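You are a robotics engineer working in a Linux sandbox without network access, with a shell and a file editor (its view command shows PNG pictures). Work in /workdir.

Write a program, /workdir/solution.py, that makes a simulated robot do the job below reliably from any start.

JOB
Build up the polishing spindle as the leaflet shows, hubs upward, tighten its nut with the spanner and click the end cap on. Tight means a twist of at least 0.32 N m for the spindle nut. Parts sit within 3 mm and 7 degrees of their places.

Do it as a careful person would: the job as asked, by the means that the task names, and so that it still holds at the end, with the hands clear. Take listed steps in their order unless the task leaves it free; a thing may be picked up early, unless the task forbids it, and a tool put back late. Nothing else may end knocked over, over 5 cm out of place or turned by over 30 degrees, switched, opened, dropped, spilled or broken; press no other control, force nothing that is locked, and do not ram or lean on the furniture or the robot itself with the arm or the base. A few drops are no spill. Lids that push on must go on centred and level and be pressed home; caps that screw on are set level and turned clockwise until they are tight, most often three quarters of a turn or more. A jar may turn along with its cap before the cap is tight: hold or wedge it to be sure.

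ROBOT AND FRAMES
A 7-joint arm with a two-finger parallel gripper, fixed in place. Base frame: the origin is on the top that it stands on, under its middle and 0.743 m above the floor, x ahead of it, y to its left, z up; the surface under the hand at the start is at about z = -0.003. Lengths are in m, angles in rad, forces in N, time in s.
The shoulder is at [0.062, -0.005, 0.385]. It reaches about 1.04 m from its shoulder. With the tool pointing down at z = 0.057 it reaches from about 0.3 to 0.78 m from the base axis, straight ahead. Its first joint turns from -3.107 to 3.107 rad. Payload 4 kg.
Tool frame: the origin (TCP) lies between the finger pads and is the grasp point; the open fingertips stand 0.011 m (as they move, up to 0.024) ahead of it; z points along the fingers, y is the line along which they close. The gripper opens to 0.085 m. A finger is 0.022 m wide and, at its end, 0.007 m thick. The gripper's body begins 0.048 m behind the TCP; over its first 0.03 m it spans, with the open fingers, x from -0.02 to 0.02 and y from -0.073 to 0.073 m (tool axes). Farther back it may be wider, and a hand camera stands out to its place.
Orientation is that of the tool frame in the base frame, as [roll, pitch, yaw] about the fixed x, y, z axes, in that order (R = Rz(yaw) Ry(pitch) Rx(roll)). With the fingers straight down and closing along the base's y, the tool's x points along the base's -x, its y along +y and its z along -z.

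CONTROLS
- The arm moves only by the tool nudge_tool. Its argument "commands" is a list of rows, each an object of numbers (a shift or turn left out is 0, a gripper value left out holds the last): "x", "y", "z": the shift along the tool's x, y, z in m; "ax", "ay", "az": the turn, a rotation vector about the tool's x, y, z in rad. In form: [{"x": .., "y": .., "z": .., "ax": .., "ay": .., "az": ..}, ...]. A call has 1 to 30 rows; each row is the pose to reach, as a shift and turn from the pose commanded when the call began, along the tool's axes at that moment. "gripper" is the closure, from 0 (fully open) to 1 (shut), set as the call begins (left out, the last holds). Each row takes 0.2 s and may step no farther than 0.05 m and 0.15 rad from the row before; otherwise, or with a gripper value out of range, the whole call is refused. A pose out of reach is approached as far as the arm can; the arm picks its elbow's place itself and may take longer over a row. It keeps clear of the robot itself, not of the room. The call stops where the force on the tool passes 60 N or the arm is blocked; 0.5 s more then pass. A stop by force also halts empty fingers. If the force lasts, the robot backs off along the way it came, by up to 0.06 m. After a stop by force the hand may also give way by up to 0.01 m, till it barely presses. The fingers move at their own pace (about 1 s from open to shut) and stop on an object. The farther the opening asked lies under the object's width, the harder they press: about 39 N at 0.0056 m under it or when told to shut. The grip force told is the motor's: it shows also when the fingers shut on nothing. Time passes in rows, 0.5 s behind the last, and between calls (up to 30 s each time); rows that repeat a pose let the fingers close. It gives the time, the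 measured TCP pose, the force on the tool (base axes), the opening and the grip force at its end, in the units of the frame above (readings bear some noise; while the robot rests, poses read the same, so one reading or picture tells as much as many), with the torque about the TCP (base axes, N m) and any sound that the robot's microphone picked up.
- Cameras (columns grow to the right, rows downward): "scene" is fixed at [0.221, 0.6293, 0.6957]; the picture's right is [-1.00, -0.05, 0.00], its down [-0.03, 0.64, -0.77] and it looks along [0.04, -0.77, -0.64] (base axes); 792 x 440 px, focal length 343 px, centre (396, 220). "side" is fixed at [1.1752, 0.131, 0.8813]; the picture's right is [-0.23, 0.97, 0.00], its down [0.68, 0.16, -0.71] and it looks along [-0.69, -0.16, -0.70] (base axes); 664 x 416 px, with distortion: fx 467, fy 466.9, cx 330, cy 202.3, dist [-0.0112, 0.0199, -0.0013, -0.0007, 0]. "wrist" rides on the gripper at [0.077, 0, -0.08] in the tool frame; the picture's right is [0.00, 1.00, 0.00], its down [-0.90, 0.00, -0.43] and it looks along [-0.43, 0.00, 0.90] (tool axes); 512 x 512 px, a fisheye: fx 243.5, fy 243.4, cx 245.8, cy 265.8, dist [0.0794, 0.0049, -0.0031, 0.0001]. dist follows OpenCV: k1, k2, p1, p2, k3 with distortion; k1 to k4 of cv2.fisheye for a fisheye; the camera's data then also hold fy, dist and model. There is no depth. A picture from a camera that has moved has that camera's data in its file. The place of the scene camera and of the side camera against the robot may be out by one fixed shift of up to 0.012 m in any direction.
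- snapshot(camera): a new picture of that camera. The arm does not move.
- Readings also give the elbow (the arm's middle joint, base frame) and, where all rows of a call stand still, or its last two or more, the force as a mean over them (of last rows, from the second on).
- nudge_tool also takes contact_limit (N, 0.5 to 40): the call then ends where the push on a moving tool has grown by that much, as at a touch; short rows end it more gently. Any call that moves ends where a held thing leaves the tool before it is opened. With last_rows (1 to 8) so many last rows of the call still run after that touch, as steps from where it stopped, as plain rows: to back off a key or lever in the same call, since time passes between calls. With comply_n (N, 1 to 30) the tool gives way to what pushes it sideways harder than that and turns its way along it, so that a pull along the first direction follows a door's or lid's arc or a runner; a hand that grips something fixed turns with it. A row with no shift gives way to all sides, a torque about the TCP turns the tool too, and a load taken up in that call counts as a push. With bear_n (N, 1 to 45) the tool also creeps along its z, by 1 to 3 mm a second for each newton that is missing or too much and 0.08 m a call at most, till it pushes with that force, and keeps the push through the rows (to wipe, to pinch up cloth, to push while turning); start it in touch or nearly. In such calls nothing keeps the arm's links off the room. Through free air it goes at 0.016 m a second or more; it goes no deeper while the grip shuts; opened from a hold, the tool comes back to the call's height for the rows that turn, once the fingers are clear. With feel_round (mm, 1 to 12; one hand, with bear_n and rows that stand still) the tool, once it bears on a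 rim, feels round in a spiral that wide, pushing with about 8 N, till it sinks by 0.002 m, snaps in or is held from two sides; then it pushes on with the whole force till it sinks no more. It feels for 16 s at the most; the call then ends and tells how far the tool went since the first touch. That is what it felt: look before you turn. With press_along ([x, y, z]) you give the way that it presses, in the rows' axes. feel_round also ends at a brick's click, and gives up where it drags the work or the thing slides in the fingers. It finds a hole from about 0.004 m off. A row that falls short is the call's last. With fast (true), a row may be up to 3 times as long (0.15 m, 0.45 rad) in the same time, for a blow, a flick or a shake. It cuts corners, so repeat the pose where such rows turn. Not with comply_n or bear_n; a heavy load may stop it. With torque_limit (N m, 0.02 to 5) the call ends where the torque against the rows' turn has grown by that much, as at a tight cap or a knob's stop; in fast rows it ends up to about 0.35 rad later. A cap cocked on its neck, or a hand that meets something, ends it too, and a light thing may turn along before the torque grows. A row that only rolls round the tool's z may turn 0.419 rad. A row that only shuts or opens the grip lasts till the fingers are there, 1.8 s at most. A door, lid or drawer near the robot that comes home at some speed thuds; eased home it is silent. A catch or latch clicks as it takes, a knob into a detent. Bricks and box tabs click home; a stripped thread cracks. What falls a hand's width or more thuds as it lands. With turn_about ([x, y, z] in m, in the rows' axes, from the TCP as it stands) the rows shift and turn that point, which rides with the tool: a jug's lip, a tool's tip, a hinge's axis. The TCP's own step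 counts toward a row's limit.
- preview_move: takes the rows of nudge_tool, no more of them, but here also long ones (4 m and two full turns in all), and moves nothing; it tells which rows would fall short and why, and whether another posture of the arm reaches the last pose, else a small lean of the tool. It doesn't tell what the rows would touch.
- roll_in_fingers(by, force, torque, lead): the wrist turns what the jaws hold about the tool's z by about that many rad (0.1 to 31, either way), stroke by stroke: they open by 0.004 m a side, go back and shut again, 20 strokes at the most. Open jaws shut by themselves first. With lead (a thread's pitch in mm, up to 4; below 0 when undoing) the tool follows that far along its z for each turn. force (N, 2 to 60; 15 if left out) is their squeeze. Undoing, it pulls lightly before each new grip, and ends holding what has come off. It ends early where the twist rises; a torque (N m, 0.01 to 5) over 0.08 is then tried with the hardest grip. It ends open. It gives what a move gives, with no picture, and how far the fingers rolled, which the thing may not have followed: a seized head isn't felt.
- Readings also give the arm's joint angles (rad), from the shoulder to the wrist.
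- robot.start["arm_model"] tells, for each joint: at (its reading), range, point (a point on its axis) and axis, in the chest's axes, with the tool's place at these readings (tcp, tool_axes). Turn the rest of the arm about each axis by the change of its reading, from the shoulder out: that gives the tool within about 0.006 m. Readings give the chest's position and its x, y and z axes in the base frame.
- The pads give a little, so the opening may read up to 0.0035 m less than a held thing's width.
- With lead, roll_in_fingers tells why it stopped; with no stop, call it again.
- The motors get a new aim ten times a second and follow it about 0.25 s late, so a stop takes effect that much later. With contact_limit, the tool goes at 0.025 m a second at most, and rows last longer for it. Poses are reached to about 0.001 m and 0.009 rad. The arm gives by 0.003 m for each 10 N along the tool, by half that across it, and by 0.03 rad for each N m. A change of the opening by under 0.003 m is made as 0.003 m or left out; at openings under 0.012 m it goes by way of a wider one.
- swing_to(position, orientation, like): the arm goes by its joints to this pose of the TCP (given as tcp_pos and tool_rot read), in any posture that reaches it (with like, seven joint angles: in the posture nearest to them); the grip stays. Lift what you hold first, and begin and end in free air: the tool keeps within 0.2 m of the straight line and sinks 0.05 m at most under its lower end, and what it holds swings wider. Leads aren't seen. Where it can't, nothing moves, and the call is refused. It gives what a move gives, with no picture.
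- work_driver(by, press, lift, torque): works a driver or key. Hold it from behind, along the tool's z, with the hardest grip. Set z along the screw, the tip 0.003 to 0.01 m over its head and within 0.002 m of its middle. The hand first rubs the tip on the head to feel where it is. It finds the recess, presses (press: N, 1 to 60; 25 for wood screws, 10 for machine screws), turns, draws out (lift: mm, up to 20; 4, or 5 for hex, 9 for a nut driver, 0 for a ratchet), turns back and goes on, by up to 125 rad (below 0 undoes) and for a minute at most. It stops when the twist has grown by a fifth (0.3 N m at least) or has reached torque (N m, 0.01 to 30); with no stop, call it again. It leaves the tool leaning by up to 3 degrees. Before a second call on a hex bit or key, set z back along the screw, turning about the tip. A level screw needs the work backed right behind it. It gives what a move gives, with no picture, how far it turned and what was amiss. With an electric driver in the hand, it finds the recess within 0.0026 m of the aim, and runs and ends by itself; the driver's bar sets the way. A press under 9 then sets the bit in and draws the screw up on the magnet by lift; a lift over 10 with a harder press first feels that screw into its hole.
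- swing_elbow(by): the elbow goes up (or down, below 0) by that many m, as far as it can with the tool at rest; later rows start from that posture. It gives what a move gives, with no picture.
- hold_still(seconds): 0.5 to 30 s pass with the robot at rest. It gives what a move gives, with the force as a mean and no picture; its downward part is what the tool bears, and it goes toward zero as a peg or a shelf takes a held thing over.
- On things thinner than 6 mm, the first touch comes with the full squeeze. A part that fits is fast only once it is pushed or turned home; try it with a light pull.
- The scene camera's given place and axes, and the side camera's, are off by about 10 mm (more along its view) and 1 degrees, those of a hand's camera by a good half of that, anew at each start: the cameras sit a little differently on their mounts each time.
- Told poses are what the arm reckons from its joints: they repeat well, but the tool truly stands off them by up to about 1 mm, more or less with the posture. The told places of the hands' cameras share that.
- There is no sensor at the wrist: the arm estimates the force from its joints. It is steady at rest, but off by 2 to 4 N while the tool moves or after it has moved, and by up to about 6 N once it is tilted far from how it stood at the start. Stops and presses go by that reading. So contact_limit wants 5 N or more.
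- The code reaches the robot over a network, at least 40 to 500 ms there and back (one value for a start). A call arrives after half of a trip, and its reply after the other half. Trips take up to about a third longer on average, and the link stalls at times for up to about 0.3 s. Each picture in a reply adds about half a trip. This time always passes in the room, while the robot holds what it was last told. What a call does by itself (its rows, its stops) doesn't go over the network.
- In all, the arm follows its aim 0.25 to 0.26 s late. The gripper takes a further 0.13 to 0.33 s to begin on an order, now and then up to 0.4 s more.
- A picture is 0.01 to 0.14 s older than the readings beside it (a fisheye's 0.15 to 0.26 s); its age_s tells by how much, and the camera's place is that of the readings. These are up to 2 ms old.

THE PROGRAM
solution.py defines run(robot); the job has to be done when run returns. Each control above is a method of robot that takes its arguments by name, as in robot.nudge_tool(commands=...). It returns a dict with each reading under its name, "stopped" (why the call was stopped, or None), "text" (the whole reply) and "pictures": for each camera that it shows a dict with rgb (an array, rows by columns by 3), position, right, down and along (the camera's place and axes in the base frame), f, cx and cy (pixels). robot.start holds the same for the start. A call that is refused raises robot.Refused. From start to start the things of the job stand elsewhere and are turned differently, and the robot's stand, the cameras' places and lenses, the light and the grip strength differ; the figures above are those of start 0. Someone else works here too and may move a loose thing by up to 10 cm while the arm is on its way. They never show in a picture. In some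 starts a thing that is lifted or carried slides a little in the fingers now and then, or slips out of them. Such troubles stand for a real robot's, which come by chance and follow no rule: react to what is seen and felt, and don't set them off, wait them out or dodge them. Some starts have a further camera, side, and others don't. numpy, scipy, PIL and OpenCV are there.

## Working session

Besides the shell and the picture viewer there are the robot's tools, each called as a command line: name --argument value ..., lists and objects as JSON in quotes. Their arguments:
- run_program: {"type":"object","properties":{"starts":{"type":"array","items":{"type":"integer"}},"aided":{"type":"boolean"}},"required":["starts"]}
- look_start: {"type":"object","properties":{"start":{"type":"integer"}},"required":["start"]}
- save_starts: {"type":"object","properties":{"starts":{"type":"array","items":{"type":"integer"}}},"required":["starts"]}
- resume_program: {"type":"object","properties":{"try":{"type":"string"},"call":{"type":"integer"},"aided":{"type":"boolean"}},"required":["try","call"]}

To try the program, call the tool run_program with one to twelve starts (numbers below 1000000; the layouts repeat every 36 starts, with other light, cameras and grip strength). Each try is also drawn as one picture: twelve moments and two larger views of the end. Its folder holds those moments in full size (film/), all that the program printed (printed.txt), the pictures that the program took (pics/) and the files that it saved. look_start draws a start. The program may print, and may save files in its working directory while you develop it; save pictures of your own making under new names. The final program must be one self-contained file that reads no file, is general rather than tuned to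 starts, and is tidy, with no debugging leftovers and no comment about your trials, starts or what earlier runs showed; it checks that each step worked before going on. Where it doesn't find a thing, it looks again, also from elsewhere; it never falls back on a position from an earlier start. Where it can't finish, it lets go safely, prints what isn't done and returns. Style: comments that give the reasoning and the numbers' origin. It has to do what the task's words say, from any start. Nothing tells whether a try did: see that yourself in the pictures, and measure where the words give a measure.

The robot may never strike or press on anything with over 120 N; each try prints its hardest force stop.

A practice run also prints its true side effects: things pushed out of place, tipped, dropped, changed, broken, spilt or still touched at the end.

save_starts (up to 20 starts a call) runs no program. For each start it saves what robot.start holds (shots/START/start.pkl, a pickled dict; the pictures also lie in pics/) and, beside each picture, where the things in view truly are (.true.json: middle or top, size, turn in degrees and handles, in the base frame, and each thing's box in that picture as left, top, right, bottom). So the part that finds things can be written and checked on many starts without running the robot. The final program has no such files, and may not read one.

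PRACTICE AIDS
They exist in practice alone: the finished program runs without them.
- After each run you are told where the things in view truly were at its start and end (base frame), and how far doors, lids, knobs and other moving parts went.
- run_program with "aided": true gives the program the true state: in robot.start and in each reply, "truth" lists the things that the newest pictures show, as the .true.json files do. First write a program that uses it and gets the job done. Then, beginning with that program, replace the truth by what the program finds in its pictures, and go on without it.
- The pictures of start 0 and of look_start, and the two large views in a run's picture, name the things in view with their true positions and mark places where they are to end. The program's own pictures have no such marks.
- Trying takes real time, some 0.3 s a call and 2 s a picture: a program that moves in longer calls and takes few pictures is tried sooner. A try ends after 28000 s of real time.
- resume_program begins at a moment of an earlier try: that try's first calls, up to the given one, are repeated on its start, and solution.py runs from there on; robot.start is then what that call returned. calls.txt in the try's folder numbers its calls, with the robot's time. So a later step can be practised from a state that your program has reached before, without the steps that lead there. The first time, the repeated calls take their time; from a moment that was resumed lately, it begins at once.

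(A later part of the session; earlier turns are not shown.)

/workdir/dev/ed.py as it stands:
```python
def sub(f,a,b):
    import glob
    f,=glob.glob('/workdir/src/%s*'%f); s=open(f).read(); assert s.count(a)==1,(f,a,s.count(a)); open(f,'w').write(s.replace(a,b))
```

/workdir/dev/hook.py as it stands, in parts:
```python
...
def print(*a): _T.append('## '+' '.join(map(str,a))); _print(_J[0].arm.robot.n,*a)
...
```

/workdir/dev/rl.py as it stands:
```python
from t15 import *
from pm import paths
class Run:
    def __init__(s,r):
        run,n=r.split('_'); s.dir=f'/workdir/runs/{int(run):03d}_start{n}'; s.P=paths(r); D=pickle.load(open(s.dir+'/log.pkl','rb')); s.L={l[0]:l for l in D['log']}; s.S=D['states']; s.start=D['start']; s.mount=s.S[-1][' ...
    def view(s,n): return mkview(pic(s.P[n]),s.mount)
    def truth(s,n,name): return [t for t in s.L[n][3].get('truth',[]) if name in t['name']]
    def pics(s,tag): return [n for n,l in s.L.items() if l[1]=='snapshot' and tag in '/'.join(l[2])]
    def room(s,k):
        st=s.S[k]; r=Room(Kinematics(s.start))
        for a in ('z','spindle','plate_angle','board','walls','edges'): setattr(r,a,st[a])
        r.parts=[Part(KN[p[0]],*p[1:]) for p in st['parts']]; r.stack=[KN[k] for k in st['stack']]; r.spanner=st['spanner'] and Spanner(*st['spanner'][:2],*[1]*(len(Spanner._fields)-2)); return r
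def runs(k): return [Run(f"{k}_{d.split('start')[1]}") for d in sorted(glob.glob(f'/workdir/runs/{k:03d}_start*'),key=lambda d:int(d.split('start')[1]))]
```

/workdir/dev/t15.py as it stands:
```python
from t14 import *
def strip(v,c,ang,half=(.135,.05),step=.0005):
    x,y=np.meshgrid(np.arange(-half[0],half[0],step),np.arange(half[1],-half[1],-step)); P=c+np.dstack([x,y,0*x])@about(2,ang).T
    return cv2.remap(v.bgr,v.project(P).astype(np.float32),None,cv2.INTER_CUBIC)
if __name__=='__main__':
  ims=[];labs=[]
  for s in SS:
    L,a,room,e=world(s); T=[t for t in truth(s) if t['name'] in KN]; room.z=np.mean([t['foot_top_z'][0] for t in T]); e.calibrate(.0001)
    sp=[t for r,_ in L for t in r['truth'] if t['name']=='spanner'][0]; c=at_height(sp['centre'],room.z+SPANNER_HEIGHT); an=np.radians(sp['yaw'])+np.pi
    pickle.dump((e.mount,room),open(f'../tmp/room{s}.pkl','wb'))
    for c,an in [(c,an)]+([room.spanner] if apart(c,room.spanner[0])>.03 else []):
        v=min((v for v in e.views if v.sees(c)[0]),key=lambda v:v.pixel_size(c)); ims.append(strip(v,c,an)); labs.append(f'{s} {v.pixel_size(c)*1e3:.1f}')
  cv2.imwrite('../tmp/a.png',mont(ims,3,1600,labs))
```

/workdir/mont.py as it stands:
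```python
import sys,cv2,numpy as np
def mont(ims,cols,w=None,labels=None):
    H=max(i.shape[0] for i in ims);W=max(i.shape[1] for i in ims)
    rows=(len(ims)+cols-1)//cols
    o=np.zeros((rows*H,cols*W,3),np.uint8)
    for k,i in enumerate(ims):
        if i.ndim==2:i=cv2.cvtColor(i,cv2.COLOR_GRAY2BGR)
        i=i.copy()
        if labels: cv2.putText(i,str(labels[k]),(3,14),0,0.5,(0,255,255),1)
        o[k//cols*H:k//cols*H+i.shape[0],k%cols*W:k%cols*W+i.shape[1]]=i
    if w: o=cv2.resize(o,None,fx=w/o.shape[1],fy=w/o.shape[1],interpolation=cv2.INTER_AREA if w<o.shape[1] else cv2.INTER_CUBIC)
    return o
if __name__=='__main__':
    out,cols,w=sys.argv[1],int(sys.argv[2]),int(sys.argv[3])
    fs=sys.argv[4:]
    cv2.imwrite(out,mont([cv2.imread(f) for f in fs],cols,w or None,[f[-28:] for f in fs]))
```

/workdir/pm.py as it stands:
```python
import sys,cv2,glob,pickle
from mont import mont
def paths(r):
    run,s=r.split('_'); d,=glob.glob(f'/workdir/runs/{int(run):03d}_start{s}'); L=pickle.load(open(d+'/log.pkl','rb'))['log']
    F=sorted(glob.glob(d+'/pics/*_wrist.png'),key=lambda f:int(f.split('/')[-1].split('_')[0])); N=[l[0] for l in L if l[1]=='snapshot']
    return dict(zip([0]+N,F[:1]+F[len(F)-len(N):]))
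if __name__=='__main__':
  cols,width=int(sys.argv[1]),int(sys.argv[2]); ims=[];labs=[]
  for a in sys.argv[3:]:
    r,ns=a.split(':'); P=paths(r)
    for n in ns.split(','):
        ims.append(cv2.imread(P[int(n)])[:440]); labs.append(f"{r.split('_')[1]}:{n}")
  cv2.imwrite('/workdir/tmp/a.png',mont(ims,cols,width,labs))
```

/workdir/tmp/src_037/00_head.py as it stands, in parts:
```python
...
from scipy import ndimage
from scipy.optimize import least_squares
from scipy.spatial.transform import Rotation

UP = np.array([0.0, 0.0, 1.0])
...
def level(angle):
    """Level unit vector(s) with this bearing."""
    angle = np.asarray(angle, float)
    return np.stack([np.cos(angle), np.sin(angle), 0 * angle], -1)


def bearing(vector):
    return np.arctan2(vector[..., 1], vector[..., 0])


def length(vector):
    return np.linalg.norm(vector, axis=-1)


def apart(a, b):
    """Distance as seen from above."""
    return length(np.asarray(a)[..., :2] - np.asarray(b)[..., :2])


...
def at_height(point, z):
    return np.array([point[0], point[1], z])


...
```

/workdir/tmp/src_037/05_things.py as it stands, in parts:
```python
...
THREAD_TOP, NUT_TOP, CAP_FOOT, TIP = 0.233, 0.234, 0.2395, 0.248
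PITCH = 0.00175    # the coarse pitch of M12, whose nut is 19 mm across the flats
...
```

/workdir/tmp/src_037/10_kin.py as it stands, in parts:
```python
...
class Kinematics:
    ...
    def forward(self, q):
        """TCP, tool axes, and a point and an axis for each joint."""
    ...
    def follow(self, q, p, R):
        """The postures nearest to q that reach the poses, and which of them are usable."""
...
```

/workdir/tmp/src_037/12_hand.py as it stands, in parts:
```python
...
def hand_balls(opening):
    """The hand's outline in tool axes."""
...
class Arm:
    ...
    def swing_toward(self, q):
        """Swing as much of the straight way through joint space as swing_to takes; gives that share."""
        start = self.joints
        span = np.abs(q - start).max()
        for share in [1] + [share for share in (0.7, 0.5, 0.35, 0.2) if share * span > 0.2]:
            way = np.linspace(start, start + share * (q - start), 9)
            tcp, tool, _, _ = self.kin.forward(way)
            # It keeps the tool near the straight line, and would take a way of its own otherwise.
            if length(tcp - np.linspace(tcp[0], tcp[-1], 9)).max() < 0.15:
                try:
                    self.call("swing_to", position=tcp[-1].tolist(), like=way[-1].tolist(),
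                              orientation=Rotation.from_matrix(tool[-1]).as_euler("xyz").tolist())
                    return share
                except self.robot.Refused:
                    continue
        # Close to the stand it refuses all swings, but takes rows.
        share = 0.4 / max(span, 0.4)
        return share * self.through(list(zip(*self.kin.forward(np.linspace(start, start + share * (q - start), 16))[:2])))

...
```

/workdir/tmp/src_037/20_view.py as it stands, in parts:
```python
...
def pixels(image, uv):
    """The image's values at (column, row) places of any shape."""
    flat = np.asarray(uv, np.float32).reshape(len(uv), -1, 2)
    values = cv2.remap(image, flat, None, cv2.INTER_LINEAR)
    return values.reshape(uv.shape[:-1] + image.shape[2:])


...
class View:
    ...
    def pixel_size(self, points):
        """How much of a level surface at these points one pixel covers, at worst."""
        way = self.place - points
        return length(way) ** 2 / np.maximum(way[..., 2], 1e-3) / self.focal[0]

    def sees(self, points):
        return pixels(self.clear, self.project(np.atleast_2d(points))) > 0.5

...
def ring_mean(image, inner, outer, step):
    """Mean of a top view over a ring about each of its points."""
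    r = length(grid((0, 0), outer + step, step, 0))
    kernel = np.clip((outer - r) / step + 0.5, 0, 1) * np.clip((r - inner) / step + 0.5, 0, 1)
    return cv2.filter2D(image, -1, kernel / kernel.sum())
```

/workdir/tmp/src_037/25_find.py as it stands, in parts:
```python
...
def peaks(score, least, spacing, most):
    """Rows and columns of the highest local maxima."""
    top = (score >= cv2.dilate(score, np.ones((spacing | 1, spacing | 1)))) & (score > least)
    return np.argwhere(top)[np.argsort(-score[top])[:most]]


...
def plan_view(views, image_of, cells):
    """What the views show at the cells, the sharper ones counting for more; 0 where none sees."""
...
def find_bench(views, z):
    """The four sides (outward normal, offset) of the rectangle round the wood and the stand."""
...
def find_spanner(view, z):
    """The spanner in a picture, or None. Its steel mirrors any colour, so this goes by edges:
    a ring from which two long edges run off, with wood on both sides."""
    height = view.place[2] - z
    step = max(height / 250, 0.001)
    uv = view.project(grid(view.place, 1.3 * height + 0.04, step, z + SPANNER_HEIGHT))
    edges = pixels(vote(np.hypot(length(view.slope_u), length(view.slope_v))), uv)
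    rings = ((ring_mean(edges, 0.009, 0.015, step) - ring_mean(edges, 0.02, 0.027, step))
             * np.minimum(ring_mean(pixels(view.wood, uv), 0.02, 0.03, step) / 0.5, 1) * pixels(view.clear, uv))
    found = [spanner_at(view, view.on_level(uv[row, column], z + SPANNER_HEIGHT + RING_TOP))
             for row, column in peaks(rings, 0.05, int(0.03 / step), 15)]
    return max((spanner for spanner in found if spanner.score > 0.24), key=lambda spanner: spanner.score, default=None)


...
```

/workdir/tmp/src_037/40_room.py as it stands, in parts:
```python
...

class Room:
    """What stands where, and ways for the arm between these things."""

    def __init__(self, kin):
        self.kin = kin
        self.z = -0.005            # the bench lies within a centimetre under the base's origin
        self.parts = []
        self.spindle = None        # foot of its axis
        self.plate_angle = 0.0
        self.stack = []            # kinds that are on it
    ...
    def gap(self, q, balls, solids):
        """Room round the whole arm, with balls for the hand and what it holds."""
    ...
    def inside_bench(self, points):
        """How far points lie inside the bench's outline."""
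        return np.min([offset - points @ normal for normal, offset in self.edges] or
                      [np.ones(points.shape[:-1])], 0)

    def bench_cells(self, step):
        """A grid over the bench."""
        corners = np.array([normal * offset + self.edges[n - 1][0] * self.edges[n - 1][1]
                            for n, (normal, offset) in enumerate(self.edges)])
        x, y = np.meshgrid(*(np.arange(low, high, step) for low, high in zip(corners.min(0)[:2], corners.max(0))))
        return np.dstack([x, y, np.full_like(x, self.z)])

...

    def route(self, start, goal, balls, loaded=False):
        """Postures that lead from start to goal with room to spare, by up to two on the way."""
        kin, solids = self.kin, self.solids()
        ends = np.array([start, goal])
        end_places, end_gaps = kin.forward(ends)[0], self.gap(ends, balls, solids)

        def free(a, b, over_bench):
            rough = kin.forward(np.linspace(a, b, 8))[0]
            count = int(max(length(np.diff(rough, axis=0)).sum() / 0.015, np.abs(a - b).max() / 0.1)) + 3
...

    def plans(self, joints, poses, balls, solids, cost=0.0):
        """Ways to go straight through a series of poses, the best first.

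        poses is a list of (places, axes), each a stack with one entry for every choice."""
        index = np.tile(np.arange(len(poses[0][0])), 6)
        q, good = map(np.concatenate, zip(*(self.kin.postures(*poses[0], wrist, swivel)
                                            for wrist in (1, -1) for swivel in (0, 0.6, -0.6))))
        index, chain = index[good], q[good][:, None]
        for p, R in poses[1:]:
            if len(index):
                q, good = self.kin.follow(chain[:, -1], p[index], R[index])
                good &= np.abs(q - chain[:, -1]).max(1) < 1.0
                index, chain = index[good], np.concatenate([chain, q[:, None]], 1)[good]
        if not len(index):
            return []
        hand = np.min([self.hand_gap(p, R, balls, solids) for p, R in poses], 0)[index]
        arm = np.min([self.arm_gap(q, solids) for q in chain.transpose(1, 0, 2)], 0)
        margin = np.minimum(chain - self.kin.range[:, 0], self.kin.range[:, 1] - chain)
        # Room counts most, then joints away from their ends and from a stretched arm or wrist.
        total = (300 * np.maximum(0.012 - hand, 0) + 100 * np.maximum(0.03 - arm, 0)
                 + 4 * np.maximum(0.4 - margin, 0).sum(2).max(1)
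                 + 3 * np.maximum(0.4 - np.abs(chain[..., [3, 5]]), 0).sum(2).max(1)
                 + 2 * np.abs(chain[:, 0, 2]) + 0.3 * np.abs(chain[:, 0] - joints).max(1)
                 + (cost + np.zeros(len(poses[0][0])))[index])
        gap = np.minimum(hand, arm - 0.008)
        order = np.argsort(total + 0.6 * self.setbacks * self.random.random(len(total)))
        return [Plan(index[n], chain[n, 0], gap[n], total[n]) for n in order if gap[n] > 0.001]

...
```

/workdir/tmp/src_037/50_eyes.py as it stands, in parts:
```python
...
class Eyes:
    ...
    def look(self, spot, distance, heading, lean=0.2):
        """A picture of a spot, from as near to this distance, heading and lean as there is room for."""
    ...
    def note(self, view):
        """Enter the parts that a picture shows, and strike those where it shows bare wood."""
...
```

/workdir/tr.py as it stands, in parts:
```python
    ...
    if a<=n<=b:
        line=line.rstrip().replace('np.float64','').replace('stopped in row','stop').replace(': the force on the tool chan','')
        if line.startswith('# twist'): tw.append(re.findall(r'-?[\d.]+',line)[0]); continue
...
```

```bash
cd /workdir/dev; head -12 lib.py; python - <<'E'
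from ed import sub
sub('25','''    labels, count = ndimage.label(ndimage.binary_opening(plan_view(views, lambda v: v.wood, cells) > 0.45, iterations=2))
    if not count:
        return []
    wood = cells[labels == np.bincount(labels.ravel())[1:].argmax() + 1]
''','''    seen = ndimage.binary_opening(plan_view(views, lambda v: v.wood, cells) > 0.45, iterations=2)
    if not seen.any():
        return []
    labels, _ = ndimage.label(seen | (apart(cells, (0, 0)) < 0.25))       # the stand hides the wood round it
    wood = cells[seen & (labels == np.bincount(labels[seen]).argmax())]
''')
E
python - <<'E'
from rl import *
for r in runs(37)+runs(35)+runs(30):
    V=[r.view(n) for n in [0]+r.pics('survey')]
    size=lambda e:sum(o for _,o in e)
    out=[]
    for k in (1,2,3,7,11):
        e=find_bench(V[:k],r.z); out+=[(round(e[0][1]+e[2][1],2), round(e[1][1]+e[3][1],2))] if e else [None]
    for n in r.pics('sweep')[:20]:
        v=r.view(n); f=find_bench(V+[v],r.z)
        if size(f)>size(e)+.03: V.append(v); e=f; out.append((n,round(e[0][1]+e[2][1],2), round(e[1][1]+e[3][1],2)))
    print(r.name,len(r.pics('sweep')),str(out).replace('np.float64','').replace('(','').replace('), ',' ').replace(')',';'))
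E
```

```text
import glob,pickle,json,sys,time
sys.path.insert(0,'/workdir')
from mont import mont
for _f in sorted(glob.glob('/workdir/src/*.py')): exec(compile(open(_f).read(),_f,'exec'))
np.set_printoptions(suppress=True,precision=4,linewidth=200)
def pic(path):
    d=json.load(open(path[:-4]+'.json')); d['rgb']=cv2.imread(path)[...,::-1].copy(); return d
def mkview(p,mount):
    v=View(p,mount); v.bgr=np.ascontiguousarray(p['rgb'][...,::-1]); return v
def ortho(v,c,half,step,z=None):
    uv=v.project(grid(c,half,step,c[2] if z is None else z)).astype(np.float32)
    return cv2.remap(v.bgr,uv,None,cv2.INTER_CUBIC)
37_3 7 [1.01 0.83; 1.01 0.83; 1.28 0.81; 1.37 0.82; 1.37 0.82;;]
37_19 10 [1.2 0.8; 1.2 0.82; 1.29 0.82; 1.34 0.82; 1.34 0.82;;]
37_22 6 [1.22 0.82; 1.23 0.8; 1.28 0.81; 1.41 0.83; 1.41 0.83;;]
37_26 13 [1.15 0.62; 1.29 0.81; 1.29 0.8; 1.4 0.83; 0.83 1.4;;]
37_27 3 [0.8 1.15; 0.8 1.15; 0.8 1.2; 0.83 1.28; 0.83 1.28; 46, 0.83 1.37;;]
37_28 2 [0.81 1.27; 0.8 1.27; 0.8 1.28; 0.83 1.15; 0.83 1.14; 50, 0.83 1.27; 351, 0.83 1.32;;]
37_29 5 [0.8 1.23; 0.82 1.23; 0.81 1.29; 0.83 1.4; 0.83 1.4;;]
37_30 4 [0.77 0.98; 0.8 0.98; 0.8 1.13; 0.83 1.19; 0.83 1.19; 400, 0.83 1.32;;]
37_31 3 [0.81 1.2; 0.81 1.2; 0.81 1.2; 0.83 1.18; 0.83 1.18; 48, 0.83 1.29;;]
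37_32 246 [0.86 1.06; 0.85 1.06; 0.8 1.29; 0.83 1.36; 0.83 1.36;;]
37_33 3 [0.82 1.18; 0.82 1.18; 0.82 1.18; 0.83 1.3; 0.83 1.3; 49, 0.83 1.34;;]
37_34 167 [1.04 0.83; 1.04 0.8; 1.27 0.8; 1.31 0.83; 1.31 0.83;;]
35_12 2 [0.7 1.0; 0.81 1.04; 0.8 1.04; 0.82 1.26; 0.82 1.26;;]
35_13 5 [0.71 1.21; 0.81 1.21; 0.81 1.27; 0.83 1.31; 0.83 1.31;;]
35_15 2 [0.84 1.06; 0.84 1.19; 0.84 1.29; 0.82 1.4; 0.82 1.4;;]
35_16 3 [0.78 1.1; 0.8 1.11; 0.8 1.11; 0.82 1.24; 0.82 1.24; 46, 0.82 1.32;;]
35_18 3 [0.83 1.22; 0.83 1.3; 0.82 1.3; 0.83 1.44; 0.82 1.44;;]
35_19 9 [1.2 0.8; 1.2 0.83; 1.29 0.82; 1.34 0.82; 1.34 0.82;;]
35_20 5 [0.8 1.24; 0.8 1.24; 0.8 1.27; 0.83 1.32; 0.81 1.33;;]
35_21 2 [1.16 0.84; 1.16 0.82; 1.23 0.82; 1.38 0.82; 1.38 0.82;;]
35_22 1 [1.22 0.82; 1.23 0.81; 1.28 0.81; 1.4 0.83; 1.4 0.83;;]
35_23 6 [0.81 1.06; 0.8 1.06; 0.8 1.29; 0.82 1.41; 0.82 1.41;;]
35_24 6 [0.76 1.09; 0.81 1.1; 0.81 1.15; 0.82 1.11; 0.82 1.1; 47, 0.82 1.14; 58, 0.82 1.31;;]
35_25 8 [0.78 1.06; 0.8 1.07; 0.8 1.07; 0.83 1.2; 0.83 1.2; 43, 0.83 1.33;;]
30_0 5 [0.82 1.03; 0.82 1.03; 0.82 1.03; 0.8 1.26; 0.8 1.26;;]
30_2 5 [0.8 1.09; 0.81 1.09; 0.81 1.28; 0.82 1.29; 0.82 1.29;;]
30_4 2 [0.82 0.7; 0.81 0.8; 0.81 1.28; 0.81 1.29; 0.81 1.17; 48, 0.81 1.29;;]
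30_5 7 [0.81 1.04; 0.8 1.06; 0.81 1.19; 0.82 1.28; 0.82 1.28; 48, 0.82 1.32;;]
30_6 12 [0.75 1.11; 0.81 1.12; 0.81 1.27; 0.83 1.27; 0.83 1.27; 43, 0.83 1.32;;]
30_7 3 [0.81 1.14; 0.8 1.19; 0.8 1.19; 0.81 1.32; 0.81 1.32;;]
30_8 10 [0.72 1.28; 0.81 1.28; 0.81 1.28; 0.83 1.29; 0.83 1.29;;]
30_9 7 [0.74 0.73; 1.19 0.75; 1.25 0.75; 1.35 0.83; 1.35 0.83;;]
30_10 3 [0.69 1.29; 0.81 1.29; 0.81 1.29; 1.33 0.82; 1.33 0.82;;]
30_11 36 [1.21 0.79; 1.21 0.79; 1.21 0.8; 1.34 0.83; 1.34 0.83; 52, 1.43 0.83;;]
30_14 4 [1.23 0.79; 1.23 0.81; 1.24 0.8; 1.28 0.81; 1.28 0.81;;]
30_17 2 [0.8 1.16; 0.81 1.16; 0.81 1.32; 0.82 1.34; 0.82 1.34;;]
```

```bash
cd /workdir/dev; python - <<'E'
from ed import sub
# --- outline that grows, walls derived from it
sub('50','''        if room.board is not None:
            # The wall is behind the long side on which the leaflet stands, and the bench has an
            # upstand there. Beyond its ends there may be a pillar.
            halves = [offset - normal @ room.bench_middle for normal, offset in room.edges]
            back = int(halves[1] < halves[0])
            if (room.board[0] + 0.1 * level(room.board[1]) - room.bench_middle) @ room.edges[back][0] < 0:
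                back += 2
            room.walls = [(room.edges[side % 4][0], room.edges[side % 4][1] + beyond)
                          for side, beyond in ((back, -0.04), (back + 1, 0.08), (back + 3, 0.08))]
        return room.board is not None and room.spindle is not None
''','''        if room.board is not None:
            self.place_walls()
        return room.board is not None and room.spindle is not None

    def place_walls(self):
        """The wall is behind the long side on which the leaflet stands, and the bench has an
        upstand there. Beyond its ends there may be a pillar."""
        room = self.room
        halves = [offset - normal @ room.bench_middle for normal, offset in room.edges]
        back = int(halves[1] < halves[0])
        if (room.board[0] + 0.1 * level(room.board[1]) - room.bench_middle) @ room.edges[back][0] < 0:
            back += 2
        room.walls = [(room.edges[side % 4][0], room.edges[side % 4][1] + beyond)
                      for side, beyond in ((back, -0.04), (back + 1, 0.08), (back + 3, 0.08))]

    def widen_bench(self, view):
        """The stand hides an end of the bench from the survey; a later picture may show more of it."""
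        edges = find_bench(self.views + [view], self.room.z)
        if sum(offset for _, offset in edges) > sum(offset for _, offset in self.room.edges) + 0.03:
            self.views.append(view)
            self.room.edges = edges
            self.place_walls()
''')
sub('50','''        cells = room.bench_cells(0.2).reshape(-1, 3)
        spots = list(first_spots)
        for shift in (0.0, 0.1):
            moved = cells + [shift, shift, 0]
            spots += sorted(moved[room.inside_bench(moved) > 0.02], key=lambda cell: apart(cell, self.arm.place))
        for spot in spots:
            try:
                view = self.look(at_height(spot, room.z), 0.3, bearing(spot) + room.random.uniform(-1.5, 1.5))
            except Trouble:
                continue
            self.note(view)
''','''
        def spots():
            yield from first_spots
            for shift in (0.05, 0.15):
                cells = room.bench_cells(0.2).reshape(-1, 3) + [shift, shift, 0]
                yield from sorted(cells[room.inside_bench(cells) > 0], key=lambda cell: apart(cell, self.arm.place))

        for spot in spots():
            try:
                view = self.look(at_height(spot, room.z), 0.3, bearing(spot) + room.random.uniform(-1.5, 1.5))
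            except Trouble:
                continue
            self.widen_bench(view)
            self.note(view)
''')
# --- nut
sub('60','''        arm, left = self.arm, 2 * np.pi * height / PITCH
        for _ in range(8):
''','''        arm, left, balks = self.arm, 2 * np.pi * height / PITCH, 0
        for _ in range(12):
''')
sub('60','''            # Noise can feign so small a twist: an early stop counts only if it comes again at once.
            if reply["stopped"] and (left < 0 or reply["fingers rolled"] < 1):
''','''            balks = balks + 1 if reply["fingers rolled"] < 1 else 0
            # Noise can feign so small a twist: an early stop counts only if it keeps coming.
            if reply["stopped"] and (left < 0 or balks == 3):
''')
E
cat > t61.py <<'E'
# find_spanner: hits and false alarms over logged pictures
from rl import *
import sys
from multiprocessing import Pool
def job(name):
    r=Run(name); out=[]
    if name=='36_19': r.mount=Run('35_19').mount; r.z=Run('35_19').z
    last=None
    ns=r.pics('sweep')[:70]+r.pics('survey')
    for n in sorted(ns):
        v=r.view(n); s=find_spanner(v,r.z); t=[x for x in r.truth(n,'spanner') if x['name']=='spanner']
        c=np.array(t[0]['centre']) if t else None
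        vis=bool(t) and c[2]>-.02 and v.sees(c+np.outer([-.04,.1],level(np.radians(t[0]['yaw'])+np.pi))).all() and v.pixel_size(c)<.0022
        out.append((name,n,vis,None if s is None else round(float(s.score),2),None if s is None or c is None else round(float(apart(s.middle,c)),3)))
    return out
if __name__=='__main__':
    cv2.setNumThreads(1)
    names=['36_19']+[r.name for r in runs(37)+runs(35)]
    R_=sum(Pool(2).map(job,names),[])
    print('vis',sum(x[2] for x in R_),'hit',sum(x[2] and x[4] is not None and x[4]<.02 for x in R_))
    print('miss',[x[:2] for x in R_ if x[2] and x[3] is None])
    print('false',[x for x in R_ if x[3] is not None and (x[4] is None or x[4]>.02)])
E
time python t61.py
```

```text
vis 100 hit 93
miss [('36_19', 712), ('36_19', 718), ('36_19', 825), ('37_3', 261), ('37_26', 341), ('37_26', 402), ('35_19', 240)]
false [('36_19', 166, False, 0.35, None), ('37_3', 15, False, 0.36, None), ('37_28', 4, False, 0.46, None), ('37_28', 7, False, 0.35, None), ('37_28', 17, False, 0.48, None), ('37_29', 12, False, 0.26, None), ('37_29', 340, False, 0.32, None), ('37_29', 354, False, 0.33, None), ('37_32', 3, False, 0.3, None), ('37_32', 6, False, 0.29, None), ('37_32', 18, False, 0.4, None), ('35_12', 3, False, 0.45, None), ('35_12', 6, False, 0.41, None), ('35_13', 3, False, 0.45, None), ('35_13', 6, False, 0.47, None), ('35_15', 3, False, 0.55, None), ('35_15', 6, False, 0.55, None), ('35_15', 15, False, 0.3, None), ('35_18', 6, False, 0.26, None), ('35_19', 15, False, 0.25, None), ('35_19', 393, False, 0.29, None), ('35_20', 6, False, 0.31, None), ('35_20', 15, False, 0.3, None), ('35_20', 18, False, 0.48, None), ('35_21', 6, False, 0.38, None), ('35_25', 18, False, 0.51, None)]
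real	2m30.888s
user	4m38.522s
sys	0m3.415s
```

```bash
cd /workdir/dev; python - <<'E'
from ed import sub
sub('25','''             * np.minimum(ring_mean(pixels(view.wood, uv), 0.02, 0.03, step) / 0.5, 1) * pixels(view.clear, uv))''',
'''             * np.clip(ring_mean(pixels(view.wood, uv), 0.02, 0.03, step) / 0.5, 0.45, 1) * pixels(view.clear, uv))''')
sub('25','peaks(rings, 0.05, int(0.03 / step), 15)','peaks(rings, 0.05, int(0.03 / step), 25)')
s=open('t61.py').read()
s=s.replace("None if s is None or c is None else round(float(apart(s.middle,c)),3)","None if s is None else round(float(apart(s.middle,c if c is not None else ALL).min()),3)")
s=s.replace("    last=None\n","    ALL=np.array([t['centre'] for l in r.L.values() for t in l[3].get('truth',[]) if t['name']=='spanner'])\n")
open('t61.py','w').write(s)
E
time python t61.py; cd ..; python pm.py 4 1600 36_19:712,718,825 37_3:261 37_26:341,402 35_19:240
```

```text
vis 100 hit 97
miss [('37_26', 341), ('37_26', 402), ('35_19', 240)]
false []
real	3m19.503s
user	6m13.594s
sys	0m2.715s
```

View /workdir/tmp/a.png

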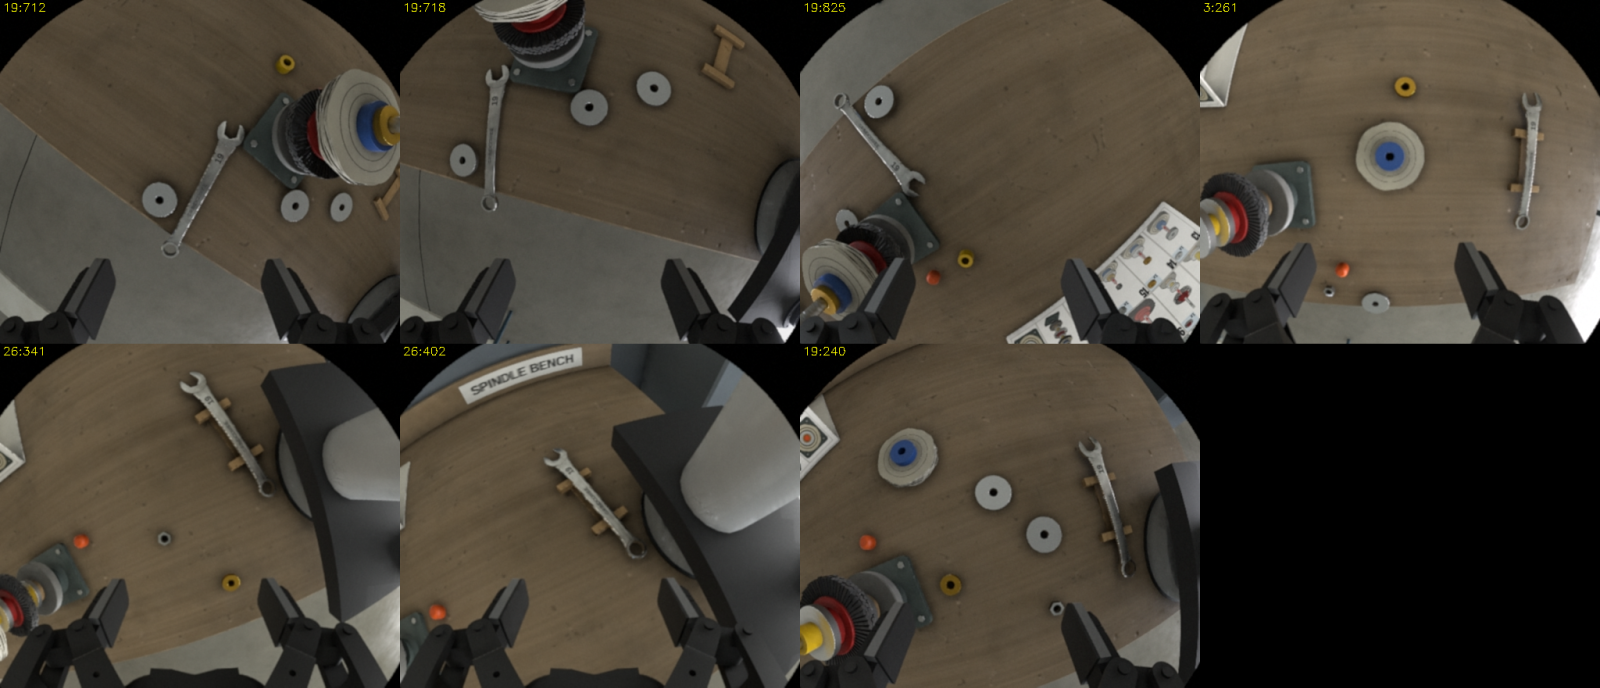

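```bash
cd /workdir/dev; python - <<'E'
from ed import sub
import re
sub('00','from scipy.optimize import least_squares\n','from scipy.optimize import least_squares\nfrom scipy.sparse.csgraph import dijkstra\n')
sub('12','''            # It keeps the tool near the straight line, and would take a way of its own otherwise.
            if length(tcp - np.linspace(tcp[0], tcp[-1], 9)).max() < 0.15:
''','''            # It keeps the tool near the straight line and hardly lets it sink, or takes a way of its own.
            if (length(tcp - np.linspace(tcp[0], tcp[-1], 9)).max() < 0.15
                    and tcp[:, 2].min() > min(tcp[0, 2], tcp[-1, 2]) - 0.04):
''')
f='/workdir/src/40_room.py'; s=open(f).read()
a=s.index('    def route(self'); b=s.index('    def plans(self')
s=s[:a]+'''    def fall_risk(self, places):
        """How bad it is if a thing falls from these places: worse from higher up, and worst where
        it may bounce off the bench."""
        height = places[..., 2] - self.z
        return height + np.clip((0.06 + 0.4 * height - self.inside_bench(places)) / 0.1, 0, 3)

    def leg_costs(self, postures, loaded):
        """What it costs to swing straight from each of the postures to each other one."""
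        a, b = np.triu_indices(len(postures), 1)
        q = np.linspace(postures[a], postures[b], 7, axis=1)
        places = self.kin.forward(q.reshape(-1, 7))[0].reshape(-1, 7, 3)
        cost = np.abs(q[:, 0] - q[:, -1]).max(1) + 3 * length(np.diff(places, axis=1)).sum(1) + 0.5
        if self.spindle is not None:
            # With the wrist nearly stretched, swing_to may stray from the straight way by some centimetres.
            near = (length(places - self.spindle - TIP * UP) < 0.17).any(1)
            cost += 3 * (cost - 0.5) * (near & (np.abs(q[..., 5]).min(1) < 0.5))
        if loaded:
            cost *= 1 + 4 * self.fall_risk(places).mean(1)
        costs = np.full((len(postures),) * 2, np.inf)
        costs[a, b] = costs[b, a] = cost
        return costs

    def stops(self, start, goal):
        """Postures at several heights over the way between two: the joints' own way, and the beeline."""
        kin = self.kin
        ways = [(0, 0), (0.3, 0), (0.7, 0), (1, 0), (0.25, 1), (0.5, 1), (0.75, 1)]
        shares, straight, heights = np.array([(*way, z) for way in ways for z in (0.1, 0.18, 0.31, 0.38, 0.48)]).T
        seeds = start + np.outer(shares, goal - start)
        p, R, _, _ = kin.forward(seeds)
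        first, last = kin.forward(np.array([start, goal]))[0]
        p += straight[:, None] * (first + np.outer(shares, last - first) - p)
        p[:, 2] = heights
        wrist = p - kin.hand * R[:, :, 2] - kin.shoulder
        spare = np.sqrt(np.maximum((0.98 * (kin.upper + kin.fore)) ** 2 - wrist[:, 2] ** 2, 0.01))
        p -= level(bearing(wrist)) * np.maximum(length(wrist[:, :2]) - spare, 0)[:, None]
        return kin.follow(seeds, p, R)[0]

    def route(self, start, goal, balls, loaded=False):
        """Postures that lead from start to goal with room to spare."""
        kin, solids = self.kin, self.solids()
        ends = np.array([start, goal])
        end_places, end_gaps = kin.forward(ends)[0], self.gap(ends, balls, solids)

        def free(a, b):
            rough = kin.forward(np.linspace(a, b, 8))[0]
            count = int(max(length(np.diff(rough, axis=0)).sum() / 0.015, np.abs(a - b).max() / 0.1)) + 3
            q = np.linspace(a, b, count)
            # 25 mm all round, except near an end that has less itself.
            wanted = np.minimum(0.025, (end_gaps - 0.004 - 0.15 * np.abs(end_gaps)
                                        + 0.08 * length(kin.forward(q)[0][:, None] - end_places)).min(1))
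            return all((self.gap(q[part], balls, solids) > wanted[part]).all()
                       for part in (slice(2, None, 4), slice(None)))

        usual = self.stops(start, goal)
        for scatter in (0, 0.2, 0.4, 0.6):
            stops = np.clip(usual + self.random.normal(0, scatter, usual.shape),
                            kin.range[:, 0] + 0.1, kin.range[:, 1] - 0.1)
            postures = np.vstack([ends, stops[self.gap(stops, balls, solids) > 0.025]])
            chain = cheapest_chain(self.leg_costs(postures, loaded), lambda a, b: free(postures[a], postures[b]))
            if chain:
                return list(postures[chain[1:]])
        return None

'''+s[b:]
s=s.replace('''class Room:
''','''def cheapest_chain(costs, usable):
    """The cheapest way from node 0 to node 1. Legs are dear to test, so only those of such ways are."""
    tested = set()
    while True:
        onward = dijkstra(costs, indices=1, return_predecessors=True)[1]
        if onward[0] < 0:
            return None
        chain = [0]
        while chain[-1] != 1:
            chain.append(onward[chain[-1]])
        for a, b in sorted(set(zip(chain, chain[1:])) - tested, key=min):
            if not usable(a, b):
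                costs[a, b] = costs[b, a] = np.inf
                break
            tested.add((a, b))
        else:
            return chain


class Room:
''')
open(f,'w').write(s)
E
cat > t62.py <<'E'
# compare old and new routes on the logged travels
from rl import *
import sys
O={}
for f in sorted(glob.glob('/workdir/tmp/src_037/*.py')): exec(compile(open(f).read(),f,'exec'),O)
def travels(r):
    prev=np.array(r.start['joint angles']); cur=None
    for n,l in r.L.items():
        if 'travel' in l[2] or 'swing' in l[2]:
            if cur is None: cur=[n,prev,None,l[2],l[3]['opening']]
            cur[2]=np.array(l[3]['joint angles'])
            if l[3]['stopped']: cur=None
        elif cur: yield cur; cur=None
        prev=np.array(l[3].get('joint angles',prev))
def stats(room,a,w):
    q=np.vstack([np.linspace(x,y,12) for x,y in zip([a]+w,w)]); P=room.kin.forward(q)[0]
    dq=np.r_[0,np.abs(np.diff(q,axis=0)).max(1)]
    return len(w),dq.sum(),length(np.diff(P,axis=0)).sum(),P[:,2].max(),room.inside_bench(P).min(),(dq*room.fall_risk(P)).sum()
res={}
for r in runs(37):
    for n,a,b,st,o in travels(r):
        if n>520: break
        k=max([i for i,s in enumerate(r.S) if s['n']<n],default=None)
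        if k is None: continue
        kind='spanner' if st[0] in('face_nut','put_back') else 'part' if st[0]=='carry' else 'empty'
        if kind!='spanner' and n%3: continue
        room=r.room(k); balls=hand_balls(o)
        if kind=='spanner': room.spanner=None
        if kind=='part': p=room.kin.forward(a[None])[0][0]; room.parts.remove(min(room.parts,key=lambda x:apart(x.place,p)))
        t=time.time(); w=room.route(a,b,balls,kind!='empty'); t1=time.time()-t
        t=time.time(); v=O['Room'].route(room,a,b,balls,kind!='empty'); t0=time.time()-t
        if not w or not v: print(r.name,n,kind,bool(w),bool(v)); continue
        res.setdefault(kind,[]).append(np.r_[stats(room,a,v),t0,stats(room,a,w),t1])
        if kind=='spanner' and r.name in('37_32','37_22'): print(r.name,n,res[kind][-1].round(2))
for k,v in res.items(): v=np.array(v); print(k,len(v),'\n',v.mean(0).reshape(2,-1).round(2),'\n',v.max(0).reshape(2,-1).round(2),v.min(0)[[4,11]])
E
time python t62.py
```

```text
37_22 419 [1.   0.28 0.16 0.3  0.22 0.07 0.01 1.   0.28 0.16 0.3  0.22 0.07 0.02]
37_22 457 [ 2.    3.07  1.17  0.39  0.03  3.85  0.13  3.    3.36  1.26  0.3  -0.06  2.47  0.03]
37_30 402 empty True False
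37_32 375 [2.   1.08 0.58 0.31 0.17 0.29 0.03 2.   1.08 0.58 0.31 0.17 0.29 0.1 ]
37_32 382 [1.   2.18 0.63 0.35 0.06 2.24 0.01 3.   2.23 0.99 0.38 0.03 1.61 0.04]
empty 137 
 [[1.61 1.67 0.51 0.28 0.13 0.87 0.03]
 [1.71 1.67 0.48 0.28 0.14 0.75 0.05]] 
 [[ 3.    4.5   1.33  0.48  0.35 10.02  0.21]
 [ 5.    4.33  1.23  0.52  0.36  7.53  0.25]] [-0.2082 -0.2082]
part 63 
 [[1.98 1.   0.41 0.31 0.15 0.42 0.04]
 [2.21 0.97 0.39 0.3  0.16 0.28 0.07]] 
 [[3.   3.74 1.04 0.45 0.24 4.05 0.1 ]
 [4.   4.08 1.28 0.56 0.24 3.   0.17]] [-0.1259  0.022 ]
spanner 29 
 [[1.38 2.1  0.65 0.37 0.1  1.81 0.04]
 [2.   2.42 0.62 0.35 0.12 1.15 0.05]] 
 [[3.   5.   1.59 0.79 0.36 8.38 0.13]
 [3.   6.41 1.26 0.56 0.36 6.61 0.11]] [-0.2805 -0.0597]
real	0m22.670s
user	0m22.672s
sys	0m0.192s
```

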